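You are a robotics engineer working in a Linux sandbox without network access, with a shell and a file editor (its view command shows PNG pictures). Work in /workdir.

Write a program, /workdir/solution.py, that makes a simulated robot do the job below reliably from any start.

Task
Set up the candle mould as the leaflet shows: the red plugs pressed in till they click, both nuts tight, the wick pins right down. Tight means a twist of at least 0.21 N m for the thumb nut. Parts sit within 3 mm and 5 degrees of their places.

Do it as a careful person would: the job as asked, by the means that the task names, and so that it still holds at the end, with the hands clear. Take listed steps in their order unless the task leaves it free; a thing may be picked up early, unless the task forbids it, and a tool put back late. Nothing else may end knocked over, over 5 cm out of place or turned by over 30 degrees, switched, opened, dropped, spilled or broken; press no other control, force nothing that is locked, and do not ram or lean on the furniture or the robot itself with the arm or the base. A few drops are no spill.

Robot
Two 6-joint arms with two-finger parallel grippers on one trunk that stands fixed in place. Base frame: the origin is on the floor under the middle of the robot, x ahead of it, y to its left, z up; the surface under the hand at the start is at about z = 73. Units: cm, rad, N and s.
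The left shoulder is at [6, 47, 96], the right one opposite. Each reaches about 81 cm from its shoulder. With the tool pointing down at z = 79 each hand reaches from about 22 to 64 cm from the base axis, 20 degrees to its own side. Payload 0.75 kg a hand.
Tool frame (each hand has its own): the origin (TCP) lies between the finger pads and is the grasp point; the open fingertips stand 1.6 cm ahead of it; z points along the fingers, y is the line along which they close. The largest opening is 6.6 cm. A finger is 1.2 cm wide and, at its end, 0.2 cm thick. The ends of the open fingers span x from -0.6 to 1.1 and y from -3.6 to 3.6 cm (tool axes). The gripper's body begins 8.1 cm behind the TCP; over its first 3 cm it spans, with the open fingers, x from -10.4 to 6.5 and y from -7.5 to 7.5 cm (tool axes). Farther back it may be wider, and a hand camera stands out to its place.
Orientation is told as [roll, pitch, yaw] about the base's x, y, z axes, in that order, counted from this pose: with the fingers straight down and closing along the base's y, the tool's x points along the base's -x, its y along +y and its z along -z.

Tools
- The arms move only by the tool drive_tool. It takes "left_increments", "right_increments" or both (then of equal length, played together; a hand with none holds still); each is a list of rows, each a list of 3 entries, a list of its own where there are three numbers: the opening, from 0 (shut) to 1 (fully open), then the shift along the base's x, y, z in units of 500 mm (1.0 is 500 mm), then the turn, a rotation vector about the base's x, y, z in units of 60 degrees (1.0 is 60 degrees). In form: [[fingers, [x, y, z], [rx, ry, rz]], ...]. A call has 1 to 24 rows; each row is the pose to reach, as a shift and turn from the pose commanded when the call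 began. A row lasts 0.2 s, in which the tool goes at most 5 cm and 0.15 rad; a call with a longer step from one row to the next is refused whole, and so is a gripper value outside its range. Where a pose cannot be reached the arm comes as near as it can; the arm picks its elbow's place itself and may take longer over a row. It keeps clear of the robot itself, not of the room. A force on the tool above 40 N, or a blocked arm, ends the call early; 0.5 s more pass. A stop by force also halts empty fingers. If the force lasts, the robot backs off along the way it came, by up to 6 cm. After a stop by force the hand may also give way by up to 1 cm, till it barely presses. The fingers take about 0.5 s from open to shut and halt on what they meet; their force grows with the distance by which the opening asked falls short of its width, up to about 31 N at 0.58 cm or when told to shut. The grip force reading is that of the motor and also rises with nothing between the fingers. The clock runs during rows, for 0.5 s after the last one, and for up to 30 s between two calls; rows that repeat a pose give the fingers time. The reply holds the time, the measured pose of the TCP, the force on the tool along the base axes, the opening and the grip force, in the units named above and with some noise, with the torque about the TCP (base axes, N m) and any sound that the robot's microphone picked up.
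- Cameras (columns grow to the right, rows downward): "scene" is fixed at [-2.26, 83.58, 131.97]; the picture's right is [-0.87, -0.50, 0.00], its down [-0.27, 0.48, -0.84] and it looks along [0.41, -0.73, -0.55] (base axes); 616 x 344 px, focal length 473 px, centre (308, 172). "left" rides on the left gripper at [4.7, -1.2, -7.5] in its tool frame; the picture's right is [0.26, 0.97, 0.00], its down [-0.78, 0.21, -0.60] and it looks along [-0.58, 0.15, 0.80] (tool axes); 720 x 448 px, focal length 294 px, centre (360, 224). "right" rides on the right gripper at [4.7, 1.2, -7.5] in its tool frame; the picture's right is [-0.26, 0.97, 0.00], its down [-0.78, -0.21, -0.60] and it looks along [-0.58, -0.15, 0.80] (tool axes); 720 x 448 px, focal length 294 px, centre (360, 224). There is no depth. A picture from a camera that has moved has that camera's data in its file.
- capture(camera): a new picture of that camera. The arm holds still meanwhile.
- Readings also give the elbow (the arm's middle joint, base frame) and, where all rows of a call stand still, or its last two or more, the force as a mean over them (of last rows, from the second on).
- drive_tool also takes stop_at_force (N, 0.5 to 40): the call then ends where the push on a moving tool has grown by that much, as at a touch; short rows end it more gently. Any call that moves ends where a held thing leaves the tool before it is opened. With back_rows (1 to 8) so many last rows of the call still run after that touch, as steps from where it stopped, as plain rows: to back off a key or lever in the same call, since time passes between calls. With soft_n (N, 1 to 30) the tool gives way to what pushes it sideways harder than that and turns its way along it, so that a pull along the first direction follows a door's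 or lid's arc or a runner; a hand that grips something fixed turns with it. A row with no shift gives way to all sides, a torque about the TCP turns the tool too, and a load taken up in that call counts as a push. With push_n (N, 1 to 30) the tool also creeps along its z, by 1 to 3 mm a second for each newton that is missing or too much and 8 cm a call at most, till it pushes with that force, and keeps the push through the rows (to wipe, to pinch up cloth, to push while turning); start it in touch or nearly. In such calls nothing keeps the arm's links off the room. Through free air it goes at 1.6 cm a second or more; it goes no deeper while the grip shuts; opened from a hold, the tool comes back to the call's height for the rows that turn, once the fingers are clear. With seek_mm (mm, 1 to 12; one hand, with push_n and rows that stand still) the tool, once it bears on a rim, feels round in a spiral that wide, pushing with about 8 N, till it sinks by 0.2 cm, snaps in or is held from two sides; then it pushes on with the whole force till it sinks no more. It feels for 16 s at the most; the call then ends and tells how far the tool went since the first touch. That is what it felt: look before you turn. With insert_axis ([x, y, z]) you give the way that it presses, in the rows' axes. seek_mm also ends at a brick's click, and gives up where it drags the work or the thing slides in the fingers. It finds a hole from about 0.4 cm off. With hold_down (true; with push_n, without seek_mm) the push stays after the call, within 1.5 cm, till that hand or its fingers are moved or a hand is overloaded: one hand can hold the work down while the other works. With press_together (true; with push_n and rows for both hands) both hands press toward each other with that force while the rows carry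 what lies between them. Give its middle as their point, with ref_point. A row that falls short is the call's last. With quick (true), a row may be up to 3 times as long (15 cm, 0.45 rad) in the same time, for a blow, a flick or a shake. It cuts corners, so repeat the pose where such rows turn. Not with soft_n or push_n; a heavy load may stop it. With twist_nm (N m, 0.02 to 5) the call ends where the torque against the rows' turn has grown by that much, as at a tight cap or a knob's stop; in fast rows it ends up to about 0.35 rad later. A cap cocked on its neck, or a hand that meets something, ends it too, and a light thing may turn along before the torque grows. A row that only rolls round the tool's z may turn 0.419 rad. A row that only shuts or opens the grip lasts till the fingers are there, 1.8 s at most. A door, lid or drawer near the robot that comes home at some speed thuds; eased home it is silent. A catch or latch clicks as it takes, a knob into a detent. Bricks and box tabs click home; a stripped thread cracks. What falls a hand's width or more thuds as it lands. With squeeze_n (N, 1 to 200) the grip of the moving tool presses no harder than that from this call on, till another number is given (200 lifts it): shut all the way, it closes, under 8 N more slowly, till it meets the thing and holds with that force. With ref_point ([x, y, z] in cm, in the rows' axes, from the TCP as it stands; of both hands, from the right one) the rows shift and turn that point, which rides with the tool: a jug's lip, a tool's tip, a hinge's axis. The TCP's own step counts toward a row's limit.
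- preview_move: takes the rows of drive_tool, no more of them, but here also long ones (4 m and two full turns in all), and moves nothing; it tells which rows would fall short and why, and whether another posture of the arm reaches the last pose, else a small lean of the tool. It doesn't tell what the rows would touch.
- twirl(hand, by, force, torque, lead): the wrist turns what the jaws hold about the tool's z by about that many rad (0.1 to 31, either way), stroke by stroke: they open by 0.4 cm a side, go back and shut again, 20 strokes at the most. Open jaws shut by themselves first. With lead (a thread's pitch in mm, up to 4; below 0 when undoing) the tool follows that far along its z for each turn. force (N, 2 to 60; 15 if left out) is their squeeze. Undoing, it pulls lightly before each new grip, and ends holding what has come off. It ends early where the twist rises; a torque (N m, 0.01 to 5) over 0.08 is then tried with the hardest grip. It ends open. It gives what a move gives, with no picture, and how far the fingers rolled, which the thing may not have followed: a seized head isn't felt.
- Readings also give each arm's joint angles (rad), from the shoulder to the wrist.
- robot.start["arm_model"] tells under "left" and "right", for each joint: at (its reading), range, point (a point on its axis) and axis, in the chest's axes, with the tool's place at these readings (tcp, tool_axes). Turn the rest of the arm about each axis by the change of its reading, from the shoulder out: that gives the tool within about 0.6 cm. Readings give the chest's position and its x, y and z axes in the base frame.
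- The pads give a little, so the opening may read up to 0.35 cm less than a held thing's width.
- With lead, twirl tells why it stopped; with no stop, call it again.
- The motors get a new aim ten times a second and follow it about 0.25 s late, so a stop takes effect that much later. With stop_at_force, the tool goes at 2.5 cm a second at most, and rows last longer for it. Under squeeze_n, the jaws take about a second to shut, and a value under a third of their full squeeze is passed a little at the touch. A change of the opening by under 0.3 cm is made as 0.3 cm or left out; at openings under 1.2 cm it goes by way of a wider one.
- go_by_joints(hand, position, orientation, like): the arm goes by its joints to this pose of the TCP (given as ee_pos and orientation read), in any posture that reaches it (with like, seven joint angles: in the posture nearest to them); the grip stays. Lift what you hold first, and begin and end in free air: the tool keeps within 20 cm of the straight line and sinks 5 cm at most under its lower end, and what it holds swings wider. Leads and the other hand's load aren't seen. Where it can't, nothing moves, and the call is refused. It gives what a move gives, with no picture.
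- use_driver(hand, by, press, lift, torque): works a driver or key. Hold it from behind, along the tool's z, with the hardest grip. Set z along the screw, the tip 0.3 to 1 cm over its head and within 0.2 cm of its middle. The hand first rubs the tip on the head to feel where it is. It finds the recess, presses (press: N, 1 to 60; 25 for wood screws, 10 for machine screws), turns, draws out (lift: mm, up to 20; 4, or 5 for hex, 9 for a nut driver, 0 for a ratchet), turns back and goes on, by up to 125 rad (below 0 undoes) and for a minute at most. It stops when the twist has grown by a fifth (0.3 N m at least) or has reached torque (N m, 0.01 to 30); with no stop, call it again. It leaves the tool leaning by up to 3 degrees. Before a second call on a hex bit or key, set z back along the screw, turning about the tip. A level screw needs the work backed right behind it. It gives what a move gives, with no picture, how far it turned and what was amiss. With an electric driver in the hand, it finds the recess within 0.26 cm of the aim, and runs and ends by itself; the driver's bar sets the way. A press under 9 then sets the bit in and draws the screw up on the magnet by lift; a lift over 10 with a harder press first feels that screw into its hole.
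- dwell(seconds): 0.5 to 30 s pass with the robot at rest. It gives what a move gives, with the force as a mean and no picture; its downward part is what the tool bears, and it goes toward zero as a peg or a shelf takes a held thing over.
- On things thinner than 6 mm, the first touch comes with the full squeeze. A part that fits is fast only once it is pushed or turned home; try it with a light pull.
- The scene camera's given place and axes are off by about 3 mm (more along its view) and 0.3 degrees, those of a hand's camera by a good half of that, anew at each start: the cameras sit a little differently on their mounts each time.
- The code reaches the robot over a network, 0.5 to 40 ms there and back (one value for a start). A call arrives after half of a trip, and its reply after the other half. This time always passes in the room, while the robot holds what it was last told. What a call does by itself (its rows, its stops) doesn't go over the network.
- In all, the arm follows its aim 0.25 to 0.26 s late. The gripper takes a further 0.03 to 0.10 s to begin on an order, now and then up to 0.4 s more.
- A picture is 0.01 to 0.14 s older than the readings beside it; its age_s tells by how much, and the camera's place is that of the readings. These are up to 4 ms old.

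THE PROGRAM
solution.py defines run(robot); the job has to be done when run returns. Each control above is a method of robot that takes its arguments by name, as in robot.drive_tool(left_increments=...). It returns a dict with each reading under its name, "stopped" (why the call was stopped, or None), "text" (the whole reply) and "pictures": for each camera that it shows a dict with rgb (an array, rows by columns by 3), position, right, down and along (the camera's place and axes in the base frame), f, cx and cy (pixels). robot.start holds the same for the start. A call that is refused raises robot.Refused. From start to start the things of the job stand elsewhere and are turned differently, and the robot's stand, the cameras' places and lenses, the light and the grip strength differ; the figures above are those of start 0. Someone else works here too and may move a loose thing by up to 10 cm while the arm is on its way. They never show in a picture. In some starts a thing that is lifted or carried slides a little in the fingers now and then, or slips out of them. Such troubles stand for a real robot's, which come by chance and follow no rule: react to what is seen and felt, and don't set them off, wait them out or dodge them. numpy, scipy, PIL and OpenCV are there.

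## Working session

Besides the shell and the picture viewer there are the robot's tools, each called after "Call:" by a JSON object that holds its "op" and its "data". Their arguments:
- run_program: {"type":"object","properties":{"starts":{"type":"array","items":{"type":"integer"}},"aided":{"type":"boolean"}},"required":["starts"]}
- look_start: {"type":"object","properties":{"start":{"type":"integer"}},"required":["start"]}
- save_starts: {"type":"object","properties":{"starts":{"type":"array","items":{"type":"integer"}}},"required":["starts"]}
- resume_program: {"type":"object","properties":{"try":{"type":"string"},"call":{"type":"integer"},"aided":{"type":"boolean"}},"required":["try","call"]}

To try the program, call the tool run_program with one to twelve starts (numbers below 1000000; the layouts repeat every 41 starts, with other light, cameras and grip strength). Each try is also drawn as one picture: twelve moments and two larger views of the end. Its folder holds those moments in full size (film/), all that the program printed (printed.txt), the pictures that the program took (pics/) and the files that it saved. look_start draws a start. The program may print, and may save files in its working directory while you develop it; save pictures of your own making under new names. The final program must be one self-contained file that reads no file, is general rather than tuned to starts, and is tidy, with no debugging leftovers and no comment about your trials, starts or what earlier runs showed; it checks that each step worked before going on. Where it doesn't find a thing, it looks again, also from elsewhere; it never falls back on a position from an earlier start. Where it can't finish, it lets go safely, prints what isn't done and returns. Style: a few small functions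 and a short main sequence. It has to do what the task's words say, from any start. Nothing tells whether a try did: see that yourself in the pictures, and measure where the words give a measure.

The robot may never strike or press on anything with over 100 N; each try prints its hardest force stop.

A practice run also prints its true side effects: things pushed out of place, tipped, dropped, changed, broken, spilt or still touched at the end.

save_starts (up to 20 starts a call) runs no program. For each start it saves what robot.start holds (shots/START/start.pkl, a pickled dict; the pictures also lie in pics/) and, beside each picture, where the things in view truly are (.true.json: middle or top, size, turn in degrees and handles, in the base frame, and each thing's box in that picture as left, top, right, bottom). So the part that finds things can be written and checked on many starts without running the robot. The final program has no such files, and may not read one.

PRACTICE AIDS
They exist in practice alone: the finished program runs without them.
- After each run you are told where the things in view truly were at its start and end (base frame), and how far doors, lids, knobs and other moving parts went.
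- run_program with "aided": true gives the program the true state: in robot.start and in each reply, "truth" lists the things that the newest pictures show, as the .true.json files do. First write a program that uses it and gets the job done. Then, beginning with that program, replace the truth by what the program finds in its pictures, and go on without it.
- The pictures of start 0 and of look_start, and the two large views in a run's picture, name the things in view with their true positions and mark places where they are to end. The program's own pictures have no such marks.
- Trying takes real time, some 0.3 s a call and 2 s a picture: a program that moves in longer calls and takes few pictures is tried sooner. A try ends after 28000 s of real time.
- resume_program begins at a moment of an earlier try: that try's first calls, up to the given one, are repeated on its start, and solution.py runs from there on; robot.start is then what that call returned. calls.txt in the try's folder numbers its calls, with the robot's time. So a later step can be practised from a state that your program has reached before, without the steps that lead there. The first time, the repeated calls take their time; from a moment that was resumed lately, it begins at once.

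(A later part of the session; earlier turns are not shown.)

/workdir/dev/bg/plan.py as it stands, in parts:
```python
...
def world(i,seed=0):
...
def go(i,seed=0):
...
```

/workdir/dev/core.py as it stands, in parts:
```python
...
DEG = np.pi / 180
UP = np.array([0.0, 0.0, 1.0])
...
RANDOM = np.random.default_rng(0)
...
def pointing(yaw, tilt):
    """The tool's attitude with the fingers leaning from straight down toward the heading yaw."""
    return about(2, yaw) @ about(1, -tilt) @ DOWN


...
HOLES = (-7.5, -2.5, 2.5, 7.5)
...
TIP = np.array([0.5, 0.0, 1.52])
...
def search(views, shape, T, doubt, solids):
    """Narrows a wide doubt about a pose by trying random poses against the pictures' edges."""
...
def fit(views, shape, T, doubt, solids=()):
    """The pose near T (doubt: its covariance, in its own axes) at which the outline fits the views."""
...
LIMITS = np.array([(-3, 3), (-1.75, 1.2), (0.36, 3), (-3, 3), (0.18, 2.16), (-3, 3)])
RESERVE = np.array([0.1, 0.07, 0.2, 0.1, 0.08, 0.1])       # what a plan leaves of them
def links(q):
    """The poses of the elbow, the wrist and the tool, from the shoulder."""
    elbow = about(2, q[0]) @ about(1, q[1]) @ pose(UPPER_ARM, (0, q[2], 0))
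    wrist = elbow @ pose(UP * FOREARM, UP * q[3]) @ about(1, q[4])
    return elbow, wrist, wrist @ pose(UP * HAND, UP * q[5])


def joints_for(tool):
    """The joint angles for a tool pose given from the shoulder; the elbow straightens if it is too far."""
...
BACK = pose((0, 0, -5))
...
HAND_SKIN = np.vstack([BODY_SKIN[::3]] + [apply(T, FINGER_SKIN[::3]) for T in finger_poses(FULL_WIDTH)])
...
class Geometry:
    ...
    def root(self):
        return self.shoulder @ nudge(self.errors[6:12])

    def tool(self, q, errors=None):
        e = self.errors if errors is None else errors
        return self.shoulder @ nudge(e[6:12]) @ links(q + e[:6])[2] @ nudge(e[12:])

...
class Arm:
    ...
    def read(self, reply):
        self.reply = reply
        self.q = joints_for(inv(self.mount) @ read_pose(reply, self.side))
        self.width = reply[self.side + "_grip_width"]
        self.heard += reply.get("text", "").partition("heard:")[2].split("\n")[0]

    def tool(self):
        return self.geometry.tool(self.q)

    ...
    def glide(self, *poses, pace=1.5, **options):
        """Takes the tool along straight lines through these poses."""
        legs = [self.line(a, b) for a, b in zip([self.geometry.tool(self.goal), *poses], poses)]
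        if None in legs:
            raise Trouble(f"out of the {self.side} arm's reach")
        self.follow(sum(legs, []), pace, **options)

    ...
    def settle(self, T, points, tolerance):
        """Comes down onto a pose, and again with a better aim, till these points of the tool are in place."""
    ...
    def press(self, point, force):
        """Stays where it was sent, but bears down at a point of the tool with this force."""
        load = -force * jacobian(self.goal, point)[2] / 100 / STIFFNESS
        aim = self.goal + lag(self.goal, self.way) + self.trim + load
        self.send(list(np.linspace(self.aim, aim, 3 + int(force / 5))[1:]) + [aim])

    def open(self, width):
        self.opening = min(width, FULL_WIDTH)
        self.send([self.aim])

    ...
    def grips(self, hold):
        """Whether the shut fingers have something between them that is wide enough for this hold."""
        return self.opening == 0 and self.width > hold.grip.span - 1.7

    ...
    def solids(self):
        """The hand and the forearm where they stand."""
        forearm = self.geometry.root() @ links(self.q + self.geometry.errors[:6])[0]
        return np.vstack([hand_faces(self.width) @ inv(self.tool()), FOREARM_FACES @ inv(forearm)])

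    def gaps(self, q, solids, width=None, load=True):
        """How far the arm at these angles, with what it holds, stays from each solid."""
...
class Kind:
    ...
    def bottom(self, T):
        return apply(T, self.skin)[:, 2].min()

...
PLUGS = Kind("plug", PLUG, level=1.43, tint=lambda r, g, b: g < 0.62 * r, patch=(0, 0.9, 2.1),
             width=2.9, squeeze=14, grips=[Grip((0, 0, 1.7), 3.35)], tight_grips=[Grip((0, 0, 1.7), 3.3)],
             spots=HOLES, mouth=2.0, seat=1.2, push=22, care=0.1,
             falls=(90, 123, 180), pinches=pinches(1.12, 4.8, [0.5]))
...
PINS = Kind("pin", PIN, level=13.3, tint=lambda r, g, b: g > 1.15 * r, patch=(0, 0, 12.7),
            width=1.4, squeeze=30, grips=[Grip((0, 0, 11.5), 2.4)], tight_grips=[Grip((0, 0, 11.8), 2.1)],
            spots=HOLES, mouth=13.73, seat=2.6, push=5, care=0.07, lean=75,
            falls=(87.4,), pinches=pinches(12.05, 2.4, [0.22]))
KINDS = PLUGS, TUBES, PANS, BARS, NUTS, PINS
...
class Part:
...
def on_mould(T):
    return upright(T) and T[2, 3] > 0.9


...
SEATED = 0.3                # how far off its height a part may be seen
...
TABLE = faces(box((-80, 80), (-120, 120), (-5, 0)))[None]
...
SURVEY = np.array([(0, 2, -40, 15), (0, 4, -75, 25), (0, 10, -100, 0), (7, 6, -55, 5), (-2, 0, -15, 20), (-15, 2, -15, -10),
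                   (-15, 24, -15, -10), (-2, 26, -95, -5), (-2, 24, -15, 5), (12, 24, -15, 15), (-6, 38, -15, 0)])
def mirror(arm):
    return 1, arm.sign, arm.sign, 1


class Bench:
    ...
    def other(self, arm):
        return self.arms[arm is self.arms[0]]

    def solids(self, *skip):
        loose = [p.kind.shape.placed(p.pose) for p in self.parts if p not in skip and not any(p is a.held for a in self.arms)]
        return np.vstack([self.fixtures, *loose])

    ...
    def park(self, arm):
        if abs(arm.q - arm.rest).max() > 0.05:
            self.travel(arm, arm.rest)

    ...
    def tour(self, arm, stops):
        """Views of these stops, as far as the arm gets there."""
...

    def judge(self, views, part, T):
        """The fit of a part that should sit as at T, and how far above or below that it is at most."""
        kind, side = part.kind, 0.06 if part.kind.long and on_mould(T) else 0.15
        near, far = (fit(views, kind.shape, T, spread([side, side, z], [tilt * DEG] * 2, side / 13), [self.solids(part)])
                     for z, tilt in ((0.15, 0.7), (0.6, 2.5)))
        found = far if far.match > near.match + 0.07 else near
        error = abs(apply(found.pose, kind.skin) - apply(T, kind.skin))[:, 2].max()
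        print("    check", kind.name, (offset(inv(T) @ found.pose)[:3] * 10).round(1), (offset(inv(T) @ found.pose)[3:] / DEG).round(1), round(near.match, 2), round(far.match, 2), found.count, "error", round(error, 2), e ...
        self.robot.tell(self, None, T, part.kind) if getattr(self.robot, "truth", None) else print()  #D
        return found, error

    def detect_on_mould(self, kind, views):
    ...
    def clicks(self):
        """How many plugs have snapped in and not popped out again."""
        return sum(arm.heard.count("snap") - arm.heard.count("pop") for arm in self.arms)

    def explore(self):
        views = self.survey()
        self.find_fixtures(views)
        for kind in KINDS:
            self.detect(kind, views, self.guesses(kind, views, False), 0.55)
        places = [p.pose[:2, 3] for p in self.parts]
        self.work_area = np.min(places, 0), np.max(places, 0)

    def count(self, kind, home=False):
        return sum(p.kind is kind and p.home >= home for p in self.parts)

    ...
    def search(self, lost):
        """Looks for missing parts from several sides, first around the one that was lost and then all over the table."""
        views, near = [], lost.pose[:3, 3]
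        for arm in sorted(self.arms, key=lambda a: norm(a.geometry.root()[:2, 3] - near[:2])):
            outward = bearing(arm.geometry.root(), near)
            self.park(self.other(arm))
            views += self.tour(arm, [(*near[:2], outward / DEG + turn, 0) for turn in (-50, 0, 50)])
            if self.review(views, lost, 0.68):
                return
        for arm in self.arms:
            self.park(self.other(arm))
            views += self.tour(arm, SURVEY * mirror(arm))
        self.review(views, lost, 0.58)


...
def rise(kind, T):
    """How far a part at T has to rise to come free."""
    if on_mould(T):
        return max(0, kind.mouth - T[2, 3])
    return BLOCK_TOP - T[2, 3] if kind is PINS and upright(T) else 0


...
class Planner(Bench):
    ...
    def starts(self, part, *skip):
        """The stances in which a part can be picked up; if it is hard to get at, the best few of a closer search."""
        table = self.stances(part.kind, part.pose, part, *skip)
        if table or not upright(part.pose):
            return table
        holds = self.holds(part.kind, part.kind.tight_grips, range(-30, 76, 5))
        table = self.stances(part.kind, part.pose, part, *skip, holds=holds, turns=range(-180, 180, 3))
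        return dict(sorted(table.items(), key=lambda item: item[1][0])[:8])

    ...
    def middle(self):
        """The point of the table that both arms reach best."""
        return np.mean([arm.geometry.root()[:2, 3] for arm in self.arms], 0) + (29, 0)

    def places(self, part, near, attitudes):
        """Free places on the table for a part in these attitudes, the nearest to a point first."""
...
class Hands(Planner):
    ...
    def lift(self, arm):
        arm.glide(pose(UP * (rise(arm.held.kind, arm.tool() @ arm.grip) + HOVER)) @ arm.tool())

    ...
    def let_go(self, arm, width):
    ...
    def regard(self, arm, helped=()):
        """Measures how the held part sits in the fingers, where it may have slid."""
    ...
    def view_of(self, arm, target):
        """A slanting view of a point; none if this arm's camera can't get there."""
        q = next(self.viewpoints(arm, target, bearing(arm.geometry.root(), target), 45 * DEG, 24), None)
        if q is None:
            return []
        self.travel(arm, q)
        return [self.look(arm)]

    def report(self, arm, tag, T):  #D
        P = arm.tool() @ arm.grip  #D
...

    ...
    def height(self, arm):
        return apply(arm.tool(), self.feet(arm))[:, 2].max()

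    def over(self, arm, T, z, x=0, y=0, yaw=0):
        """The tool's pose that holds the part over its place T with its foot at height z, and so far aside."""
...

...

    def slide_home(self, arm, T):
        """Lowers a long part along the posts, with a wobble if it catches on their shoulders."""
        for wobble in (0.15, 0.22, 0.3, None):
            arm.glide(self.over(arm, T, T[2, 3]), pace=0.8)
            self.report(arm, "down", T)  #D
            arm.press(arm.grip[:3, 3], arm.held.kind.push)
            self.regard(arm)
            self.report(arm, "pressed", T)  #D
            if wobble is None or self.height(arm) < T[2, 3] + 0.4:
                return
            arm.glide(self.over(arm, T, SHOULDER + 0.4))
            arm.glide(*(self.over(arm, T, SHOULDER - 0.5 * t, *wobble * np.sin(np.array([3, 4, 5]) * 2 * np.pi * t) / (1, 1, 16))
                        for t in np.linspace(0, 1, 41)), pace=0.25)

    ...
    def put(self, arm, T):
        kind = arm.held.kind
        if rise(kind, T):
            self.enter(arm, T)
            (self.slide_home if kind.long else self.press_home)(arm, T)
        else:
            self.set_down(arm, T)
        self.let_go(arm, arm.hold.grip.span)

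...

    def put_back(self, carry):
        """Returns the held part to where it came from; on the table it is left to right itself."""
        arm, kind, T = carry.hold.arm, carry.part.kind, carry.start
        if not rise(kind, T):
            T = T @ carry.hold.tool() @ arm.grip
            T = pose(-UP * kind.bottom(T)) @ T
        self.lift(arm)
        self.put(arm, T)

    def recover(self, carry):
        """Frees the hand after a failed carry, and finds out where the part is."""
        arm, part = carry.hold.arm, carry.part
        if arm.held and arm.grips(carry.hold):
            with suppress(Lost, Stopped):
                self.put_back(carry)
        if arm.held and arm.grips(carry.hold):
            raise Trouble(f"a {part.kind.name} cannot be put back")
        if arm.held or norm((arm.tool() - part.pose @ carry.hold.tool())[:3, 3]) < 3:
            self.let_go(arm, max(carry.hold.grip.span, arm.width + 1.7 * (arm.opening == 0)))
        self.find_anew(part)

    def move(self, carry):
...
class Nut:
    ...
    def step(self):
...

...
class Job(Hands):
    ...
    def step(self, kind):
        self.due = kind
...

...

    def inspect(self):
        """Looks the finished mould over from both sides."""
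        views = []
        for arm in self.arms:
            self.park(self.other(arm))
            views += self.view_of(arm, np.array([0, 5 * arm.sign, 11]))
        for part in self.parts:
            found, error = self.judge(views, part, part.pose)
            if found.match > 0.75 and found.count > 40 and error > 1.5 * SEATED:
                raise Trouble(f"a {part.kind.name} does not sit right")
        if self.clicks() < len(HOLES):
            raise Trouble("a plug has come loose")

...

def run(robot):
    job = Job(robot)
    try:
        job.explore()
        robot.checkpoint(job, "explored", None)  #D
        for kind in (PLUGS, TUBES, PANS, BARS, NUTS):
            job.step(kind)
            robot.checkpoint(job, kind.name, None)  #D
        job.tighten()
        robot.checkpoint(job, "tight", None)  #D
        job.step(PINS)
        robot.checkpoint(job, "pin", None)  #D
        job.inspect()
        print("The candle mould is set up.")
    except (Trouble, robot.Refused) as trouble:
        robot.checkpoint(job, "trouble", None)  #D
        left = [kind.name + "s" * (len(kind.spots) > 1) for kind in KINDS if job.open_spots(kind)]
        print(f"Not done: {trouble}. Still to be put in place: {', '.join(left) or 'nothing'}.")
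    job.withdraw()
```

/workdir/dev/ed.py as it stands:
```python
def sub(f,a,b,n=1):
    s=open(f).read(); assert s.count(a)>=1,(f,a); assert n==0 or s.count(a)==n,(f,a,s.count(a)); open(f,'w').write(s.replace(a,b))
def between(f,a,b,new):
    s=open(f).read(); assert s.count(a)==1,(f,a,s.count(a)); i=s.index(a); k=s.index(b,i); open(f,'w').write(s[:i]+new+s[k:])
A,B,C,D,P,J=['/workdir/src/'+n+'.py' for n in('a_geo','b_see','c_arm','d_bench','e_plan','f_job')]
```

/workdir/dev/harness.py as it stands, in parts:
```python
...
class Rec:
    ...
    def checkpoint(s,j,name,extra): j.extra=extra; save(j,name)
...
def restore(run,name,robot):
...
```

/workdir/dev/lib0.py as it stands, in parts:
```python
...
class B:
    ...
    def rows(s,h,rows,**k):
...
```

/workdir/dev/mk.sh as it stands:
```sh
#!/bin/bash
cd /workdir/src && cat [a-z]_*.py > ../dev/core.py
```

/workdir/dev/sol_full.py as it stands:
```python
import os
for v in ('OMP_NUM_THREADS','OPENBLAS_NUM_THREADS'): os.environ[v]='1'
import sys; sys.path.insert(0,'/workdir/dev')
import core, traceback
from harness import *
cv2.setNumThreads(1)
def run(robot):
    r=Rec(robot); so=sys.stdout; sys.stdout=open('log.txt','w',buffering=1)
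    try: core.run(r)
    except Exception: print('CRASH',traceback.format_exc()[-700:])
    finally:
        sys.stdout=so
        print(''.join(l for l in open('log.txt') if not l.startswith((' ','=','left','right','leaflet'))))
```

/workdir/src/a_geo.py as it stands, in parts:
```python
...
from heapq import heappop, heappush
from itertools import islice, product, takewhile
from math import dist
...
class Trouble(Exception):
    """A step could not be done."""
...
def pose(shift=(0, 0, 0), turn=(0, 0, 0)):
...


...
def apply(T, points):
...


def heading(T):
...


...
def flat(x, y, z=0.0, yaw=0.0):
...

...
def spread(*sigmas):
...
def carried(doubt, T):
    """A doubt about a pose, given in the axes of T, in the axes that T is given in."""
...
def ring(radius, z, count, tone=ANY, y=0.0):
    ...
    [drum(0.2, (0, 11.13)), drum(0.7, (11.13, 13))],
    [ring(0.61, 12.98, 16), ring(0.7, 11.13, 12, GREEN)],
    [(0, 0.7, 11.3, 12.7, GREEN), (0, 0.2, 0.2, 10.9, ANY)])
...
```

```bash
cd /workdir/dev; cat > e33.py <<'E'
from ed import *
sub(A,'ring(0.61, 12.98, 16)','ring(0.49, 13, 16)')
between(D,'    def judge(self','        error = abs(','''    def judge(self, views, part, T):
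        """The fit of a part that should sit as at T, and how far above or below that it is at most."""
        kind, side, pivot = part.kind, 0.06 if part.kind.long and on_mould(T) else 0.15, np.eye(4)
        guesses = [(0, 0.15, 0.7), (0, 0.6, 2.5)]       # how much higher, give or take, and how far tilted
        if kind is PINS:
            side, pivot = 0.1, pose(UP * (kind.mouth - kind.seat))
            guesses.append((0.8, 0.35, 2.5))
        fits = [fit(views, kind.shape, pose(UP * up) @ T, carried(spread([side, side, z], [tilt * DEG] * 2, side / 13), pivot),
                    [self.solids(part)]) for up, z, tilt in guesses]
        found = max(fits, key=lambda f: f.match + 0.07 * (f is fits[0]))
''')
sub(D,'round(near.match, 2), round(far.match, 2), found.count','*[round(f.match, 2) for f in fits], found.count')
sub(J,'''    def slide_home(self''','''    def guide_home(self, arm, T):
        """Lowers a pin plumb, so that its tip finds the plug's funnel; it starts anew if the tip stands on the rim."""
        for attempt in range(3):
            if attempt:
                arm.glide(self.over(arm, T, T[2, 3] + 6), pace=0.8)
                self.regard(arm)
            arm.glide(self.over(arm, T, T[2, 3] + 2.1), pace=0.8)
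            self.report(arm, "stage", T)  #D
            arm.settle(self.over(arm, T, T[2, 3] + 1.4), [TIP], 0.1)
            arm.glide(self.over(arm, T, T[2, 3]), pace=0.5)
            self.report(arm, "down", T)  #D
            arm.press(arm.grip[:3, 3], PINS.push)
            self.report(arm, "pressed", T)  #D
            if self.height(arm) < T[2, 3] + 0.25:
                return

    def slide_home(self''')
sub(J,'(self.slide_home if kind.long else self.press_home)(arm, T)','(self.slide_home if kind.long else self.guide_home if kind is PINS else self.press_home)(arm, T)')
between(J,'    def put_back(self','        if arm.held or norm(','''    def put_back(self, carry):
        """Returns the held part to where it came from, or else to a free place; on the table it is left to right itself."""
        arm, part = carry.hold.arm, carry.part
        lying = carry.start @ carry.hold.tool() @ arm.grip
        lying = pose(-UP * part.kind.bottom(lying)) @ lying
        elsewhere = self.places(part, self.middle(), [inv(flat(*lying[:2, 3])) @ lying])
        for T in chain([carry.start if rise(part.kind, carry.start) else lying], islice(elsewhere, 5)):
            with suppress(Trouble):
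                self.lift(arm)
            with suppress(Trouble):
                self.put(arm, T)
            if not (arm.held and arm.grips(carry.hold)):
                return
        raise Trouble(f"a {part.kind.name} cannot be put back")

    def recover(self, carry):
        """Frees the hand after a failed carry, and finds out where the part is."""
        arm, part = carry.hold.arm, carry.part
        if arm.held and arm.grips(carry.hold):
            self.put_back(carry)
''')
sub(A,'from itertools import islice','from itertools import chain, islice')
between(J,'    def inspect(self','def run(robot)','''    def faults(self):
        """Looks the mould over from both sides, and returns the parts that don't sit right."""
        views, faulty = [], []
        for arm in self.arms:
            self.park(self.other(arm))
            views += self.view_of(arm, np.array([0, 5 * arm.sign, 11]))
        for part in self.parts:
            found, error = self.judge(views, part, part.pose)
            if found.match > 0.72 and found.count > (20 if part.kind is PINS else 40) and error > 1.5 * SEATED:
                part.pose, part.home = found.pose, False
                faulty.append(part)
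        return faulty

    def finish(self):
        """Puts in the pins, again if one stands proud, and makes sure that all is still in place."""
        for _ in range(3):
            self.step(PINS)
            faulty = self.faults()
            if {part.kind for part in faulty} != {PINS}:
                break
        if faulty:
            raise Trouble(f"a {faulty[0].kind.name} does not sit right")
        if self.clicks() < len(HOLES):
            raise Trouble("a plug has come loose")

    def withdraw(self):
        """Lays down what a hand still holds, and takes both hands away."""
        for arm in self.arms:
            if arm.held:
                with suppress(Trouble):
                    arm.glide(pose(-UP * arm.held.kind.bottom(arm.tool() @ arm.grip)) @ arm.tool(), stop_at_force=10)
                with suppress(Trouble):
                    self.let_go(arm, arm.hold.grip.span)
            with suppress(Trouble):
                self.park(arm)


''')
sub(J,'''        job.step(PINS)
        robot.checkpoint(job, "pin", None)  #D
        job.inspect()
''','''        job.finish()
        robot.checkpoint(job, "pin", None)  #D
''')
sub(D,'''        self.work_area = np.min(places, 0), np.max(places, 0)
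''','''        self.work_area = np.min(places, 0), np.max(places, 0)
        for kind in filter(self.missing, KINDS):
            self.search(Part(kind, np.eye(4)))
''')
sub(D,'''            views += self.tour(arm, SURVEY * mirror(arm))
        self.review''','''            views += self.tour(arm, SURVEY * mirror(arm) + RANDOM.normal(0, (3, 3, 8, 3), SURVEY.shape))
        self.review''')
E
python e33.py; bash mk.sh; cat plan.py | head -60; cat bg/out.txt | tail -40 | cut -c1-200
```

```text
"""offline planner test on all layouts"""
from core import *
import pickle,json,sys,time
LEAF=json.load(open('leaf.json'))
HID={3:[(PLUGS,-19.4,30.6),(PLUGS,-19.1,20.3),(PANS,-15,1)],15:[(PLUGS,-19.5,25),(PANS,-17.5,0)],20:[(PLUGS,-19.5,25)]}
def world(i,seed=0):
    s=pickle.load(open(f'../shots/{i}/start.pkl','rb'))
    class R: start=s
    j=Job(R); t=json.load(open(f'../shots/{i}/pics/000_scene.true.json'))['things']
    seen={}
    for c in ('scene','left','right'):
        for x in json.load(open(f'../shots/{i}/pics/000_{c}.true.json'))['things']: seen[x['name'],tuple(x['centre'])]=x
    t=list(seen.values())
    pins=[x['centre'] for x in t if x['name']=='wick pin']; bx=pins[0][0]-8; by=max(p[1] for p in pins)+19.4
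    by=round(by/5)*5
    rng=np.random.default_rng(seed+i)
    for a in j.arms:
        side=np.sign(a.mount[1,3]); a.geometry.shoulder=pose((-bx,-by,-73))@a.mount; a.geometry.errors[:6]=rng.normal(0,1.8*DEG,6)*(seed>0)
        a.q=joints_for(pose((23, -4 * side, 8)) @ pointing(-0.2 * side, 0))
    j.fixtures=np.vstack([BASE.faces,STAND@pose((bx,by,73)),BLOCK.placed(flat(8,-24.5)),LEAFLET.placed(flat(*LEAF[str(i)][:2],0,LEAF[str(i)][2]))])
    K={'rubber plug':PLUGS,'mould tube':TUBES,'pouring pan':PANS,'wick bar':BARS,'thumb nut':NUTS}
    for x in t:
        if x['name'] in K:
            k=K[x['name']]; j.parts.append(Part(k,flat(x['centre'][0]-bx,x['centre'][1]-by,0,(x['yaw']-90)*DEG*k.long)))
    for n in range(4): j.parts.append(Part(PINS,flat(8,-19.4-3.4*n,.5)))
    for k,x,y in HID.get(i,[]):
        if all(p.kind is not k or norm(p.pose[:2,3]-(x,y))>1 for p in j.parts): j.parts.append(Part(k,flat(x,y)))
    for k in KINDS:
        while len([p for p in j.parts if p.kind is k])<len(k.spots):
            n=len(j.parts); j.parts.append(Part(k,flat(-5-(n-14)*5,(-38 if k is TUBES else 40)))); print('   (made up',k.name,')')
    P=[p.pose[:2,3] for p in j.parts]; j.work_area=np.min(P,0),np.max(P,0)
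    return j,(round(bx),by)
def go(i,seed=0):
    j,b=world(i,seed); log=[]; t0=time.time()
    def at(a,T): a.q=a.goal=a.geometry.joints(T)
    def trav(a,q,what):
        if q is None: log.append('!NOIK'+what); return
        p=a.route(q,j.obstacles(a),4 if a.held else 13)
        if p is None: log.append('!NOROUTE'+what)
        a.q=a.goal=q
    def move(c):
        a=c.hold.arm; k=c.part.kind; o=j.other(a); side=np.sign(o.mount[1,3]); rest=joints_for(pose((23,-4*side,8))@pointing(-.2*side,0))
        if abs(o.q-rest).max()>.05: trav(o,rest,'park')
        G=c.hold.tool(); a.width=c.hold.grip.span; trav(a,a.geometry.joints(c.start@G@BACK),'pick'); a.held=c.part; a.grip=inv(G); a.width=k.width
        at(a,pose(UP*(rise(k,c.start)+HOVER))@c.start@G); trav(a,a.geometry.joints(pose(UP*(rise(k,c.end)+HOVER))@c.end@G),'bring')
        if k is PINS:
            target=c.end[:3,3]*(1,1,0)+UP*k.mouth; q=next(j.viewpoints(o,target,np.arctan2(*(target-o.geometry.root()[:3,3])[1::-1]),45*DEG,24),None); trav(o,q,'helper')
        a.held=None; a.width=c.hold.grip.span; c.part.pose=c.end; c.part.waiting=True; at(a,c.end@G@BACK)
        log.append('%s%s%d%s(%.1f)'%(k.name[:2],a.side[0].upper(),round(c.hold.tilt/DEG),('s%d'%c.hold.grip.point[1] if c.hold.grip.point[1] else '')+'T'*(c.hold.grip not in k.grips)+('' if on_mould(c.end) else '->%d,%d'%tuple(c.end[:2,3])),c.cost)); return True
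    j.move=move
    def shove(part):
        j.approach=lambda h,T: log.append('SHOVE'+h.arm.side[0]); j.let_go=lambda *a:0
        pts=[]
        for a in j.arms: a.settle=lambda T,*x: pts.append(T); a.glide=lambda T,**k: pts.append(T)
        j.find_anew=lambda p: setattr(p,'pose',pose((pts[1]-pts[0])[:3,3]*(1-1.1/norm((pts[1]-pts[0])[:3,3])))@p.pose)
        return Job.shove(j,part)
    j.shove=shove
    try:
        for k in KINDS:
            j.step(k)
18 (55, 0) 20s tuR10->-19,-17(0.0) tuL28->-19,20(0.7) plR42(1.2) plL35(1.0) plL35(1.2) plL42(1.6) tuR50(1.2) tuR35(0.9) tuR66(1.8) tuR20(1.1) paR35s-5(1.5) baL42s-5(1.3) nuL10->-19,0(0.4) nuR20(0.3) n
  screw left 42 105.0 {('l', 28): 60.0, ('l', 35): 90.0, ('l', 42): 105.0, ('r', 35): 45.0, ('r', 42): 75.0}
  screw right 10 285.0 {('r', 10): 285.0, ('r', 20): 225.0, ('r', 28): 210.0, ('r', 35): 195.0}
31 (55, -10) 40s plR42(1.4) plR28(0.6) plR42(2.1) plL10->-18,19(0.0) plR28(0.2) tuR28(0.5) tuR20(0.6) tuR20(0.3) tuR66->-18,19(2.7) tuR28(0.8) paR28s-2(0.5) baL42s-2->-18,9(0.9) baR35(0.4) nuL20->-18,
  screw left 10 285.0 {('l', 10): 285.0, ('l', 20): 285.0, ('l', 28): 285.0, ('l', 35): 285.0, ('r', 42): 45.0}
  screw right 10 285.0 {('l', 20): 75.0, ('l', 28): 105.0, ('l', 35): 120.0, ('l', 42): 135.0, ('r', 10): 285.0, ('r', 20): 285.0, ('r', 28): 255.0, ('r', 35): 240.0}
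29 (40, 5) 39s baL0->-11,-4(0.0) plL20(0.8) plL0(0.1) plL28(1.8) plL-30(2.0) tuL10(0.4) tuR20(0.7) tuR10(0.3) tuR0(0.2) paL20s-11(2.1) baL0(0.0) nuL28(0.8) nuL0(0.0) [l10:277] [r10:277] piR42(1.1) piR
  screw left 10 285.0 {('l', 10): 285.0, ('l', 20): 285.0, ('l', 28): 285.0, ('l', 35): 285.0, ('r', 42): 30.0}
  screw right 10 285.0 {('l', 20): 75.0, ('l', 28): 105.0, ('l', 35): 120.0, ('l', 42): 135.0, ('r', 10): 285.0, ('r', 20): 285.0, ('r', 28): 240.0, ('r', 35): 225.0}
26 (40, 5) 40s nuL0->-13,9(0.2) plL20(0.7) plL0(0.1) plL0(0.6) plL-30(1.5) tuR35(0.9) tuR28(0.8) tuR10(0.5) tuR20(0.6) paL0s-11(2.0) baR42s-8->-11,-8(3.9) baL0(0.4) nuR28(0.6) nuL0(0.1) [l10:277] [r10
10 (40, -5) 8s plL42(1.3) plL28(0.9) plL10(0.5) FAIL there is no way to bring a plug to its place
  screw left 28 165.0 {('l', 10): 135.0, ('l', 20): 150.0, ('l', 28): 165.0, ('l', 35): 165.0, ('l', 42): 165.0, ('r', 20): 105.0, ('r', 28): 120.0, ('r', 35): 135.0, ('r', 42): 135.0}
  screw right 10 285.0 {('r', 10): 285.0, ('r', 20): 285.0, ('r', 28): 285.0, ('r', 35): 285.0}
6 (45, -10) 17s plR35(1.0) plR35(0.9) plR10(0.4) plL42(1.4) tuR10(0.4) tuR10(0.2) tuR0(0.2) tuR0(0.4) paR10s11(2.0) baR0(0.0) nuL20->-10,9(0.4) nuR20(0.1) nuL10(0.3) [l28:157] [r10:277] piR28(0.6) piR
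  shove -1 4.218501280813253 [[-6.30074013 13.97903188  0.3       ]
 [-6.02239128  8.66781942  0.3       ]] ('left', 0.5235987755982988, np.float64(-0.08944292111885044))
  screw left 10 285.0 {('l', 10): 285.0, ('l', 20): 285.0, ('l', 28): 285.0, ('r', 42): 30.0}
  screw right 10 285.0 {('l', 20): 75.0, ('l', 28): 105.0, ('l', 35): 120.0, ('l', 42): 135.0, ('r', 10): 285.0, ('r', 20): 285.0, ('r', 28): 240.0, ('r', 35): 225.0}
34 (40, 5) 19s plL20(0.7) plL20(1.2) plL0(0.1) plL-30(1.4) tuR35(0.9) tuR35(0.8) tuR10(0.6) tuR10(0.4) paL10s-11(2.0) SHOVEl baR42s-11->-10,-10(4.1) baR35s-2(0.7) nuL28(0.8) nuL0(0.2) [l10:277] [r10:2
  screw left 10 285.0 {('l', 10): 285.0, ('l', 20): 285.0, ('l', 28): 240.0, ('l', 35): 225.0, ('r', 42): 60.0}
  screw right 10 285.0 {('l', 42): 60.0, ('r', 10): 285.0, ('r', 20): 285.0, ('r', 28): 240.0, ('r', 35): 225.0}
23 (45, 0) 15s plL35(1.0) plL20(0.7) plL10(0.4) plL42(1.3) tuR35(0.8) tuR20(0.5) tuR10(0.5) tuR0(0.5) paR0s11(2.0) baR35s-2(1.1) nuL42(1.3) nuL20(0.3) [l10:277] [r10:277] piR42(1.3) piR35(0.8) piR28(0
  screw left 10 285.0 {('l', 10): 285.0, ('l', 20): 285.0, ('l', 28): 255.0, ('l', 35): 240.0, ('r', 20): 75.0, ('r', 28): 105.0, ('r', 35): 120.0, ('r', 42): 135.0}
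  screw right 10 285.0 {('l', 42): 45.0, ('r', 10): 285.0, ('r', 20): 285.0, ('r', 28): 285.0, ('r', 35): 285.0}
3 (40, -5) 32s nuL0T->-13,19(1.9) plL28(1.0) plL20(0.7) plL35(2.0) plL-20T->-5,21(1.7) plR35(1.1) tuR10(1.3) tuR10(0.4) tuR0(0.1) tuR0(0.2) paL0s-11(2.0) baR42s-8->-11,1(3.8) baR0(0.4) nuL42(1.3) nuL0
  screw left 10 285.0 {('l', 10): 285.0, ('l', 20): 285.0, ('l', 28): 285.0, ('r', 35): 75.0, ('r', 42): 90.0}
  screw right 10 285.0 {('l', 35): 75.0, ('l', 42): 90.0, ('r', 10): 285.0, ('r', 20): 285.0, ('r', 28): 285.0, ('r', 35): 270.0}
15 (40, 0) 17s nuL10->-13,17(1.8) plL28(0.7) plL10(0.3) plL35(1.7) plL35(2.0) tuR28(0.4) tuR20(0.5) tuR0(0.3) tuR0(0.2) paL10s-11(2.0) baL42s-5(1.9) nuL35(1.0) nuL10(0.2) [l10:277] [r10:277] piR35(0.8
  screw left 10 285.0 {('l', 10): 285.0, ('l', 20): 285.0, ('l', 28): 285.0}
  screw right 10 285.0 {('l', 20): 75.0, ('l', 28): 105.0, ('l', 35): 120.0, ('l', 42): 135.0, ('r', 10): 285.0, ('r', 20): 285.0, ('r', 28): 240.0, ('r', 35): 225.0}
20 (40, 5) 17s plL20(0.8) plL0(0.2) plL10(1.7) plL-30(1.8) tuR35(0.9) tuR35(0.9) tuR10(0.5) tuR10(0.4) paL0(0.2) baL20s-5(1.9) nuL35(0.8) nuL0(0.1) [l10:277] [r10:277] piR42(1.3) piR35(0.8) piR28(0.7)
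  screw left 42 135.0 {('l', 20): 75.0, ('l', 28): 105.0, ('l', 35): 120.0, ('l', 42): 135.0}
  screw right 10 195.0 {('r', 10): 195.0, ('r', 20): 180.0, ('r', 28): 180.0, ('r', 35): 180.0}
12 (55, -5) 18s tuR66->-10,-20(1.7) plR42(1.3) plL10->-18,17(0.0) plR28(0.6) plL10->-18,17(0.0) plR28(0.3) plL42(2.0) baR10->-10,3(0.0) tuR35(0.9) tuR28(0.7) tuR20(0.7) tuR20(0.9) paR35(0.7) baR42(2.2
  screw left 20 150.0 {('l', 10): 105.0, ('l', 20): 150.0, ('l', 28): 150.0, ('l', 35): 150.0, ('l', 42): 150.0}
  screw right 28 150.0 {('r', 10): 90.0, ('r', 20): 135.0, ('r', 28): 150.0, ('r', 35): 150.0, ('r', 42): 150.0}
18 (55, 0) 23s tuR10->-19,-17(0.0) tuL20->-19,20(0.6) plR42(1.2) plL35(1.2) plL42(1.1) plL35(1.3) tuL35(1.0) tuR35(1.0) tuR66(1.9) tuR20(1.2) paL35s-5(1.5) baL42s-5(1.2) nuL10->-19,0(0.4) nuR20(0.3) n
  screw left 42 105.0 {('l', 28): 45.0, ('l', 35): 75.0, ('l', 42): 105.0, ('r', 35): 45.0, ('r', 42): 75.0}
  screw right 10 285.0 {('r', 10): 285.0, ('r', 20): 225.0, ('r', 28): 210.0, ('r', 35): 210.0}
31 (55, -10) 15s plR42(1.4) plR28(0.6) plR42(2.1) plL10->-18,19(0.0) plR28(0.2) tuR28(0.5) tuR20(0.6) tuR20(0.3) tuR66->-18,19(2.8) tuR28(0.8) paR28(0.4) baL42s-2->-18,9(1.0) baR28(0.4) nuL20->-18,9(0
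```

```bash
cd /workdir/dev; cat > t41.py <<'E'
import os
for v in ('OMP_NUM_THREADS','OPENBLAS_NUM_THREADS'): os.environ[v]='1'
import sys,collections
src=open('plan.py').read().split('def go(')[0]; exec(src)
np.set_printoptions(precision=2,suppress=True,linewidth=200)
for i,seed in ((29,1),(10,3)):
    j,b=world(i,seed); p=min((p for p in j.parts if p.kind is PLUGS),key=lambda p:p.pose[0,3]); print(i,b,p.pose[:2,3],j.arms[0].geometry.errors[:6]/DEG)
    j.parts=[x for x in j.parts if x.kind is not PLUGS or x is p]
    solids=np.vstack([TABLE,j.solids(p)]); arm=j.arms[0]; rows=[]
    g=PLUGS.tight_grips[0]
    for t in range(-60,76,5):
        for yaw in range(-180,180,5):
            tool=flat(*p.pose[:3,3],yaw*DEG)@g.tool(t*DEG); geo=arm.geometry
            Q=[joints_for(inv(geo.root())@P)-geo.errors[:6] for P in (tool,tool@BACK,pose(UP*1.9)@tool)]
            lim=np.min([np.minimum(q-LIMITS[:,0],LIMITS[:,1]-q)/RESERVE for q in Q],0)
            if lim.min()<-0.5: continue
            st=min(np.max([apply(links(q)[2],HAND_SKIN)[:,0]-12,apply(links(q)[2],HAND_SKIN)[:,2]+13],0).min() for q in Q)
            gp=min(arm.gaps(q,solids,g.span,False).min() for q in Q)
            rows.append((min(lim.min(),st*2,gp*4),t,yaw,lim.round(1),round(st,2),round(gp,2)))
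    for r in sorted(rows,key=lambda r:-r[0])[:6]: print('  ',r)
E
python t41.py
```

```text
29 (40, 5) [-19.8  25.8] [ 2.83  1.34 -1.75 -0.38 -0.52  4.25]
   (np.float64(1.073266168119325), 60, -180, array([24.9,  6.8,  4.8, 26.1,  7.3,  1.1]), np.float64(0.54), np.float64(1.06))
   (np.float64(0.9483762170261336), 55, -180, array([24.8,  7.6,  4.6, 26.1,  8.3,  1.2]), np.float64(0.47), np.float64(1.7))
   (np.float64(0.8904924961610448), -50, 0, array([24.7,  8. ,  4.4, 26.3,  9.3, 26.9]), np.float64(0.45), np.float64(0.53))
   (np.float64(0.8357550599217589), 50, -180, array([24.6,  8.5,  4.3, 26.2,  9.3,  1.3]), np.float64(0.42), np.float64(1.13))
   (np.float64(0.783844134086781), -45, 0, array([24.5,  8.9,  4.2, 26.3, 10.3, 26.8]), np.float64(0.39), np.float64(1.69))
   (np.float64(0.7370380565425769), 45, -180, array([24.4,  9.3,  4. , 26.2, 10.3,  1.5]), np.float64(0.37), np.float64(1.7))
10 (40, -5) [-20.5  28.6] [ 3.29 -5.54  1.72  0.13  2.37  0.69]
   (np.float64(-0.18402623480708868), 25, -180, array([21.3,  9.7,  4.1, 25.8,  8. ,  3.5]), np.float64(-0.09), np.float64(1.02))
   (np.float64(-0.2401425825359027), 30, -180, array([21.7,  9. ,  4.3, 25.5,  9.1,  3. ]), np.float64(-0.12), np.float64(1.04))
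   (np.float64(-0.2410504009730836), 25, -175, array([21.5,  9.8,  4. , 25.4,  7.7,  3.9]), np.float64(-0.12), np.float64(0.85))
   (np.float64(-0.29763911514797314), 30, -175, array([21.9,  9.2,  4.2, 25.1,  8.8,  3.3]), np.float64(-0.15), np.float64(0.87))
   (np.float64(-0.3158855570006658), 35, -180, array([22. ,  8.3,  4.6, 25.3, 10.2,  2.6]), np.float64(-0.16), np.float64(1.07))
   (np.float64(-0.31639236224962275), -30, 5, array([22.1,  8.8,  4.3, 25.2,  8.8, 24.9]), np.float64(-0.16), np.float64(0.88))
```

```bash
cd /workdir/dev; cat > t42.py <<'E'
import os,glob
for v in ('OMP_NUM_THREADS','OPENBLAS_NUM_THREADS'): os.environ[v]='1'
from harness import *
from core import *
class R: pass
E=[];D=[]
for f in sorted(glob.glob('/workdir/runs/02[89]_*/state_plug.pkl')):
    j=restore(f.split('/')[3],'plug',R())
    for a in j.arms:
        g=a.geometry; q=joints_for(pose((15,-18*a.sign,-21))@pointing(0,-20*DEG))
        d=(inv(g.root())@g.tool(q))[:3,3]-links(q)[2][:3,3]; E.append(g.errors[:6]/DEG); D.append(d)
print('joint sd',np.std(E,0),'max',abs(np.array(E)).max(0)); print('tcp err sd',np.std(D,0),'max',abs(np.array(D)).max(0))
E
python t42.py; python plan.py "[29]" 1 2>&1 | tail -3 | cut -c1-250
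```

```text
joint sd [0.3  0.23 0.35 2.65 1.51 1.95] max [0.79 0.46 0.98 5.52 3.9  4.78]
tcp err sd [0.61 0.55 0.24] max [1.42 1.38 0.78]
29 (40, 5) 10s baL0->-11,-4(0.0) plL20(0.8) plL0(0.1) plL-30(2.1) FAIL there is no way to bring a plug to its place
```

```bash
cd /workdir/dev; sed -n 60,90p plan.py; cat > t43.py <<'E'
import os
for v in ('OMP_NUM_THREADS','OPENBLAS_NUM_THREADS'): os.environ[v]='1'
import sys,collections
src=open('plan.py').read().split('def go(')[0]; exec(src)
np.set_printoptions(precision=2,suppress=True,linewidth=200)
j,b=world(29,1); print([(p.kind.name,p.pose[:2,3]) for p in j.parts])
for p in [p for p in j.parts if p.kind is PLUGS]:
    s=j.starts(p); print(p.pose[:2,3],[(h.arm.side,round(h.tilt/DEG),round(c,1),round(heading(T)/DEG)) for h,(c,T) in s.items()][:8])
E
python t43.py
```

```text
            j.step(k)
            if k is NUTS:
                for p in [p for p in j.parts if p.kind is NUTS]: n=Nut(j,p); log.append('[%s%d:%d]'%(n.arm.side[0],n.hold.tilt/DEG+.5,(len(n.path)-1)*7.5))
    except Trouble as e: log.append('FAIL '+str(e))
    print(i,b,'%.0fs'%(time.time()-t0),' '.join(log),flush=True)
if __name__=='__main__':
    for i in eval(sys.argv[1]): go(i,int(sys.argv[2]) if len(sys.argv)>2 else 0)
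[('pan', array([-19. ,  -2.4])), ('bar', array([-8.8, -0.5])), ('tube', array([-10.2, -30. ])), ('tube', array([ -7. , -22.7])), ('tube', array([6.8, 2.1])), ('tube', array([  0.2, -24.5])), ('plug', array([-19.8,  25.8])), ('plug', array([-19.8,  15.8])), ('plug', array([-0.7, 28.1])), ('plug', array([-11.6,  20.9])), ('nut', array([ 7. , 28.4])), ('nut', array([ 1. , 21.3])), ('pin', array([  8. , -19.4])), ('pin', array([  8. , -22.8])), ('pin', array([  8. , -26.2])), ('pin', array([  8. , -29.6]))]
[-19.8  25.8] [('left', -30, np.float64(0.9), 0)]
[-19.8  15.8] []
[-0.7 28.1] [('left', -30, np.float64(0.4), -23), ('left', -15, np.float64(0.3), -23), ('left', 0, np.float64(0.0), -23), ('left', 10, np.float64(0.2), -23), ('left', 20, np.float64(0.6), -47), ('left', 28, np.float64(0.7), -47), ('left', 35, np.float64(0.6), -35), ('left', 42, np.float64(0.5), -47)]
[-11.6  20.9] [('left', -30, np.float64(0.8), -79), ('left', -15, np.float64(0.4), -55), ('left', 0, np.float64(0.1), -43), ('left', 10, np.float64(0.3), -43), ('left', 20, np.float64(0.7), -79), ('left', 28, np.float64(0.7), -79), ('left', 35, np.float64(0.6), -79), ('left', 42, np.float64(0.7), -91)]
```

```bash
cd /workdir/dev; sed -i 's/rng.normal(0,1.8\*DEG,6)\*(seed>0)/rng.normal(0,np.array([.35,.3,.4,2.7,1.6,2])*DEG)*(seed>0)/' plan.py; cat > t41.py <<'E'
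import os
for v in ('OMP_NUM_THREADS','OPENBLAS_NUM_THREADS'): os.environ[v]='1'
import sys,collections
src=open('plan.py').read().split('def go(')[0]; exec(src)
np.set_printoptions(precision=2,suppress=True,linewidth=200,legacy='1.25')
for i,seed,xy in ((29,0,(-19.8,15.8)),(10,0,(-20.5,28.6)),(3,0,(-19.1,20.3))):
    j,b=world(i,seed); p=min((p for p in j.parts if p.kind is PLUGS),key=lambda p:norm(p.pose[:2,3]-xy)); print(i,b,p.pose[:2,3],j.arms[0].geometry.errors[:6]/DEG)
    j.parts=[x for x in j.parts if x.kind is not PLUGS or x is p]
    solids=np.vstack([TABLE,j.solids(p)]); arm=j.arms[0]; rows=[]
    g=PLUGS.tight_grips[0]
    for t in range(-60,76,5):
        for yaw in range(-180,180,5):
            tool=flat(*p.pose[:3,3],yaw*DEG)@g.tool(t*DEG); geo=arm.geometry
            Q=[joints_for(inv(geo.root())@P)-geo.errors[:6] for P in (tool,tool@BACK,pose(UP*1.9)@tool)]
            lim=np.min([np.minimum(q-LIMITS[:,0],LIMITS[:,1]-q)/RESERVE for q in Q],0)
            if lim.min()<-0.5: continue
            st=min(np.max([apply(links(q)[2],HAND_SKIN)[:,0]-12,apply(links(q)[2],HAND_SKIN)[:,2]+13],0).min() for q in Q)
            gp=min(arm.gaps(q,solids,g.span,False).min() for q in Q)
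            rows.append((round(min(lim.min(),st*2,gp*4),2),t,yaw,lim.round(1),round(st,2),round(gp,2)))
    for r in sorted(rows,key=lambda r:-r[0])[:8]: print('  ',r)
E
python t41.py
```

```text
29 (40, 5) [-19.8  15.8] [-0.  0. -0. -0.  0. -0.]
   (3.95, -35, 0, array([22.3,  8.7,  5. , 25.3, 11.3, 25.2]), 1.97, 1.02)
   (3.9, -30, 0, array([22. ,  9.4,  4.8, 25.6, 10.2, 24.8]), 1.95, 1.02)
   (3.86, -25, 0, array([21.7, 10.1,  4.6, 25.9,  9.1, 24.4]), 1.93, 1.3)
   (3.84, 25, -180, array([21.5, 10.4,  4.4, 25.8,  9. ,  3.9]), 1.92, 1.7)
   (3.66, 20, -180, array([21.1, 11. ,  4.2, 26.3,  7.9,  4.5]), 1.83, 1.63)
   (3.44, -40, 5, array([22.8,  8.2,  5.1, 24.6, 11. , 25.3]), 1.72, 1.17)
   (3.42, 30, -180, array([21.9,  9.8,  4.7, 25.5, 10.1,  3.4]), 1.94, 1.7)
   (3.39, -35, 5, array([22.5,  8.9,  4.9, 24.9, 10.9, 24.9]), 1.69, 1.61)
10 (40, -5) [-20.5  28.6] [-0. -0. -0.  0. -0.  0.]
   (2.66, -45, 0, array([23.3,  7.8,  5. , 25.1, 10. , 26.3]), 1.33, 1.13)
   (2.6, -40, 0, array([23. ,  8.6,  4.8, 25.2, 11. , 26. ]), 1.3, 1.1)
   (2.55, -35, 0, array([22.8,  9.3,  4.5, 25.4, 10.8, 25.7]), 1.27, 1.07)
   (2.5, -30, 0, array([22.5, 10. ,  4.3, 25.7,  9.7, 25.3]), 1.25, 1.05)
   (2.5, 35, -180, array([22.6,  9.7,  4.4, 25.3, 10.7,  2.5]), 1.27, 1.07)
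   (2.48, 30, -180, array([22.3, 10.4,  4.2, 25.6,  9.6,  2.9]), 1.24, 1.04)
   (2.46, -25, 0, array([22.1, 10.7,  4.1, 26. ,  8.6, 24.8]), 1.23, 1.03)
   (2.44, 25, -180, array([21.9, 11.1,  3.9, 25.9,  8.5,  3.4]), 1.22, 1.02)
3 (40, -5) [-19.1  20.3] [ 0. -0.  0. -0. -0. -0.]
   (5.46, -45, 0, array([22. ,  6.1,  6.1, 24.5,  8.7, 24.8]), 2.73, 1.69)
   (5.4, -40, 0, array([21.8,  6.8,  6.3, 24.8,  9.7, 24.6]), 2.7, 1.69)
   (5.35, -35, 0, array([21.5,  7.5,  6. , 25.1, 10.8, 24.3]), 2.67, 1.69)
   (5.2, -30, 0, array([21.2,  8.2,  5.8, 25.5, 11.2, 23.9]), 2.6, 1.56)
   (5.06, 20, -180, array([20.4,  9.6,  5.2, 26.3,  9. ,  5.6]), 2.53, 1.7)
   (4.96, 25, -180, array([20.7,  9.1,  5.4, 25.8, 10. ,  5. ]), 2.62, 1.43)
   (4.9, -45, 5, array([22.2,  6.4,  6.3, 24. ,  9.3, 24.6]), 2.45, 1.69)
   (4.84, -40, -5, array([21.6,  6.5,  6.2, 25.2,  9.2, 24.9]), 2.42, 1.48)
```

```bash
cd /workdir/dev; python - <<'E'
from ed import *
sub(P,'range(-30, 76, 5))','range(-45, 76, 5))')
E
bash mk.sh; python -m pyflakes core.py 2>&1 | head; timeout 500 python dryrun.py 4 2>&1 | tail -8 | cut -c1-200; cp core.py core_030.py; cp sol_full.py ../solution.py
```

```text
python3.13: No module named pyflakes
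    check nut [0. 0. 0.] [0. 0. 0.] 0.9 0.9 100 error 0.0
    check nut [0. 0. 0.] [0. 0. 0.] 0.9 0.9 100 error 0.0
    check pin [0. 0. 0.] [0. 0. 0.] 0.9 0.9 0.9 100 error 0.0
    check pin [0. 0. 0.] [0. 0. 0.] 0.9 0.9 0.9 100 error 0.0
    check pin [0. 0. 0.] [0. 0. 0.] 0.9 0.9 0.9 100 error 0.0
    check pin [0. 0. 0.] [0. 0. 0.] 0.9 0.9 0.9 100 error 0.0
== pin
The candle mould is set up.
```

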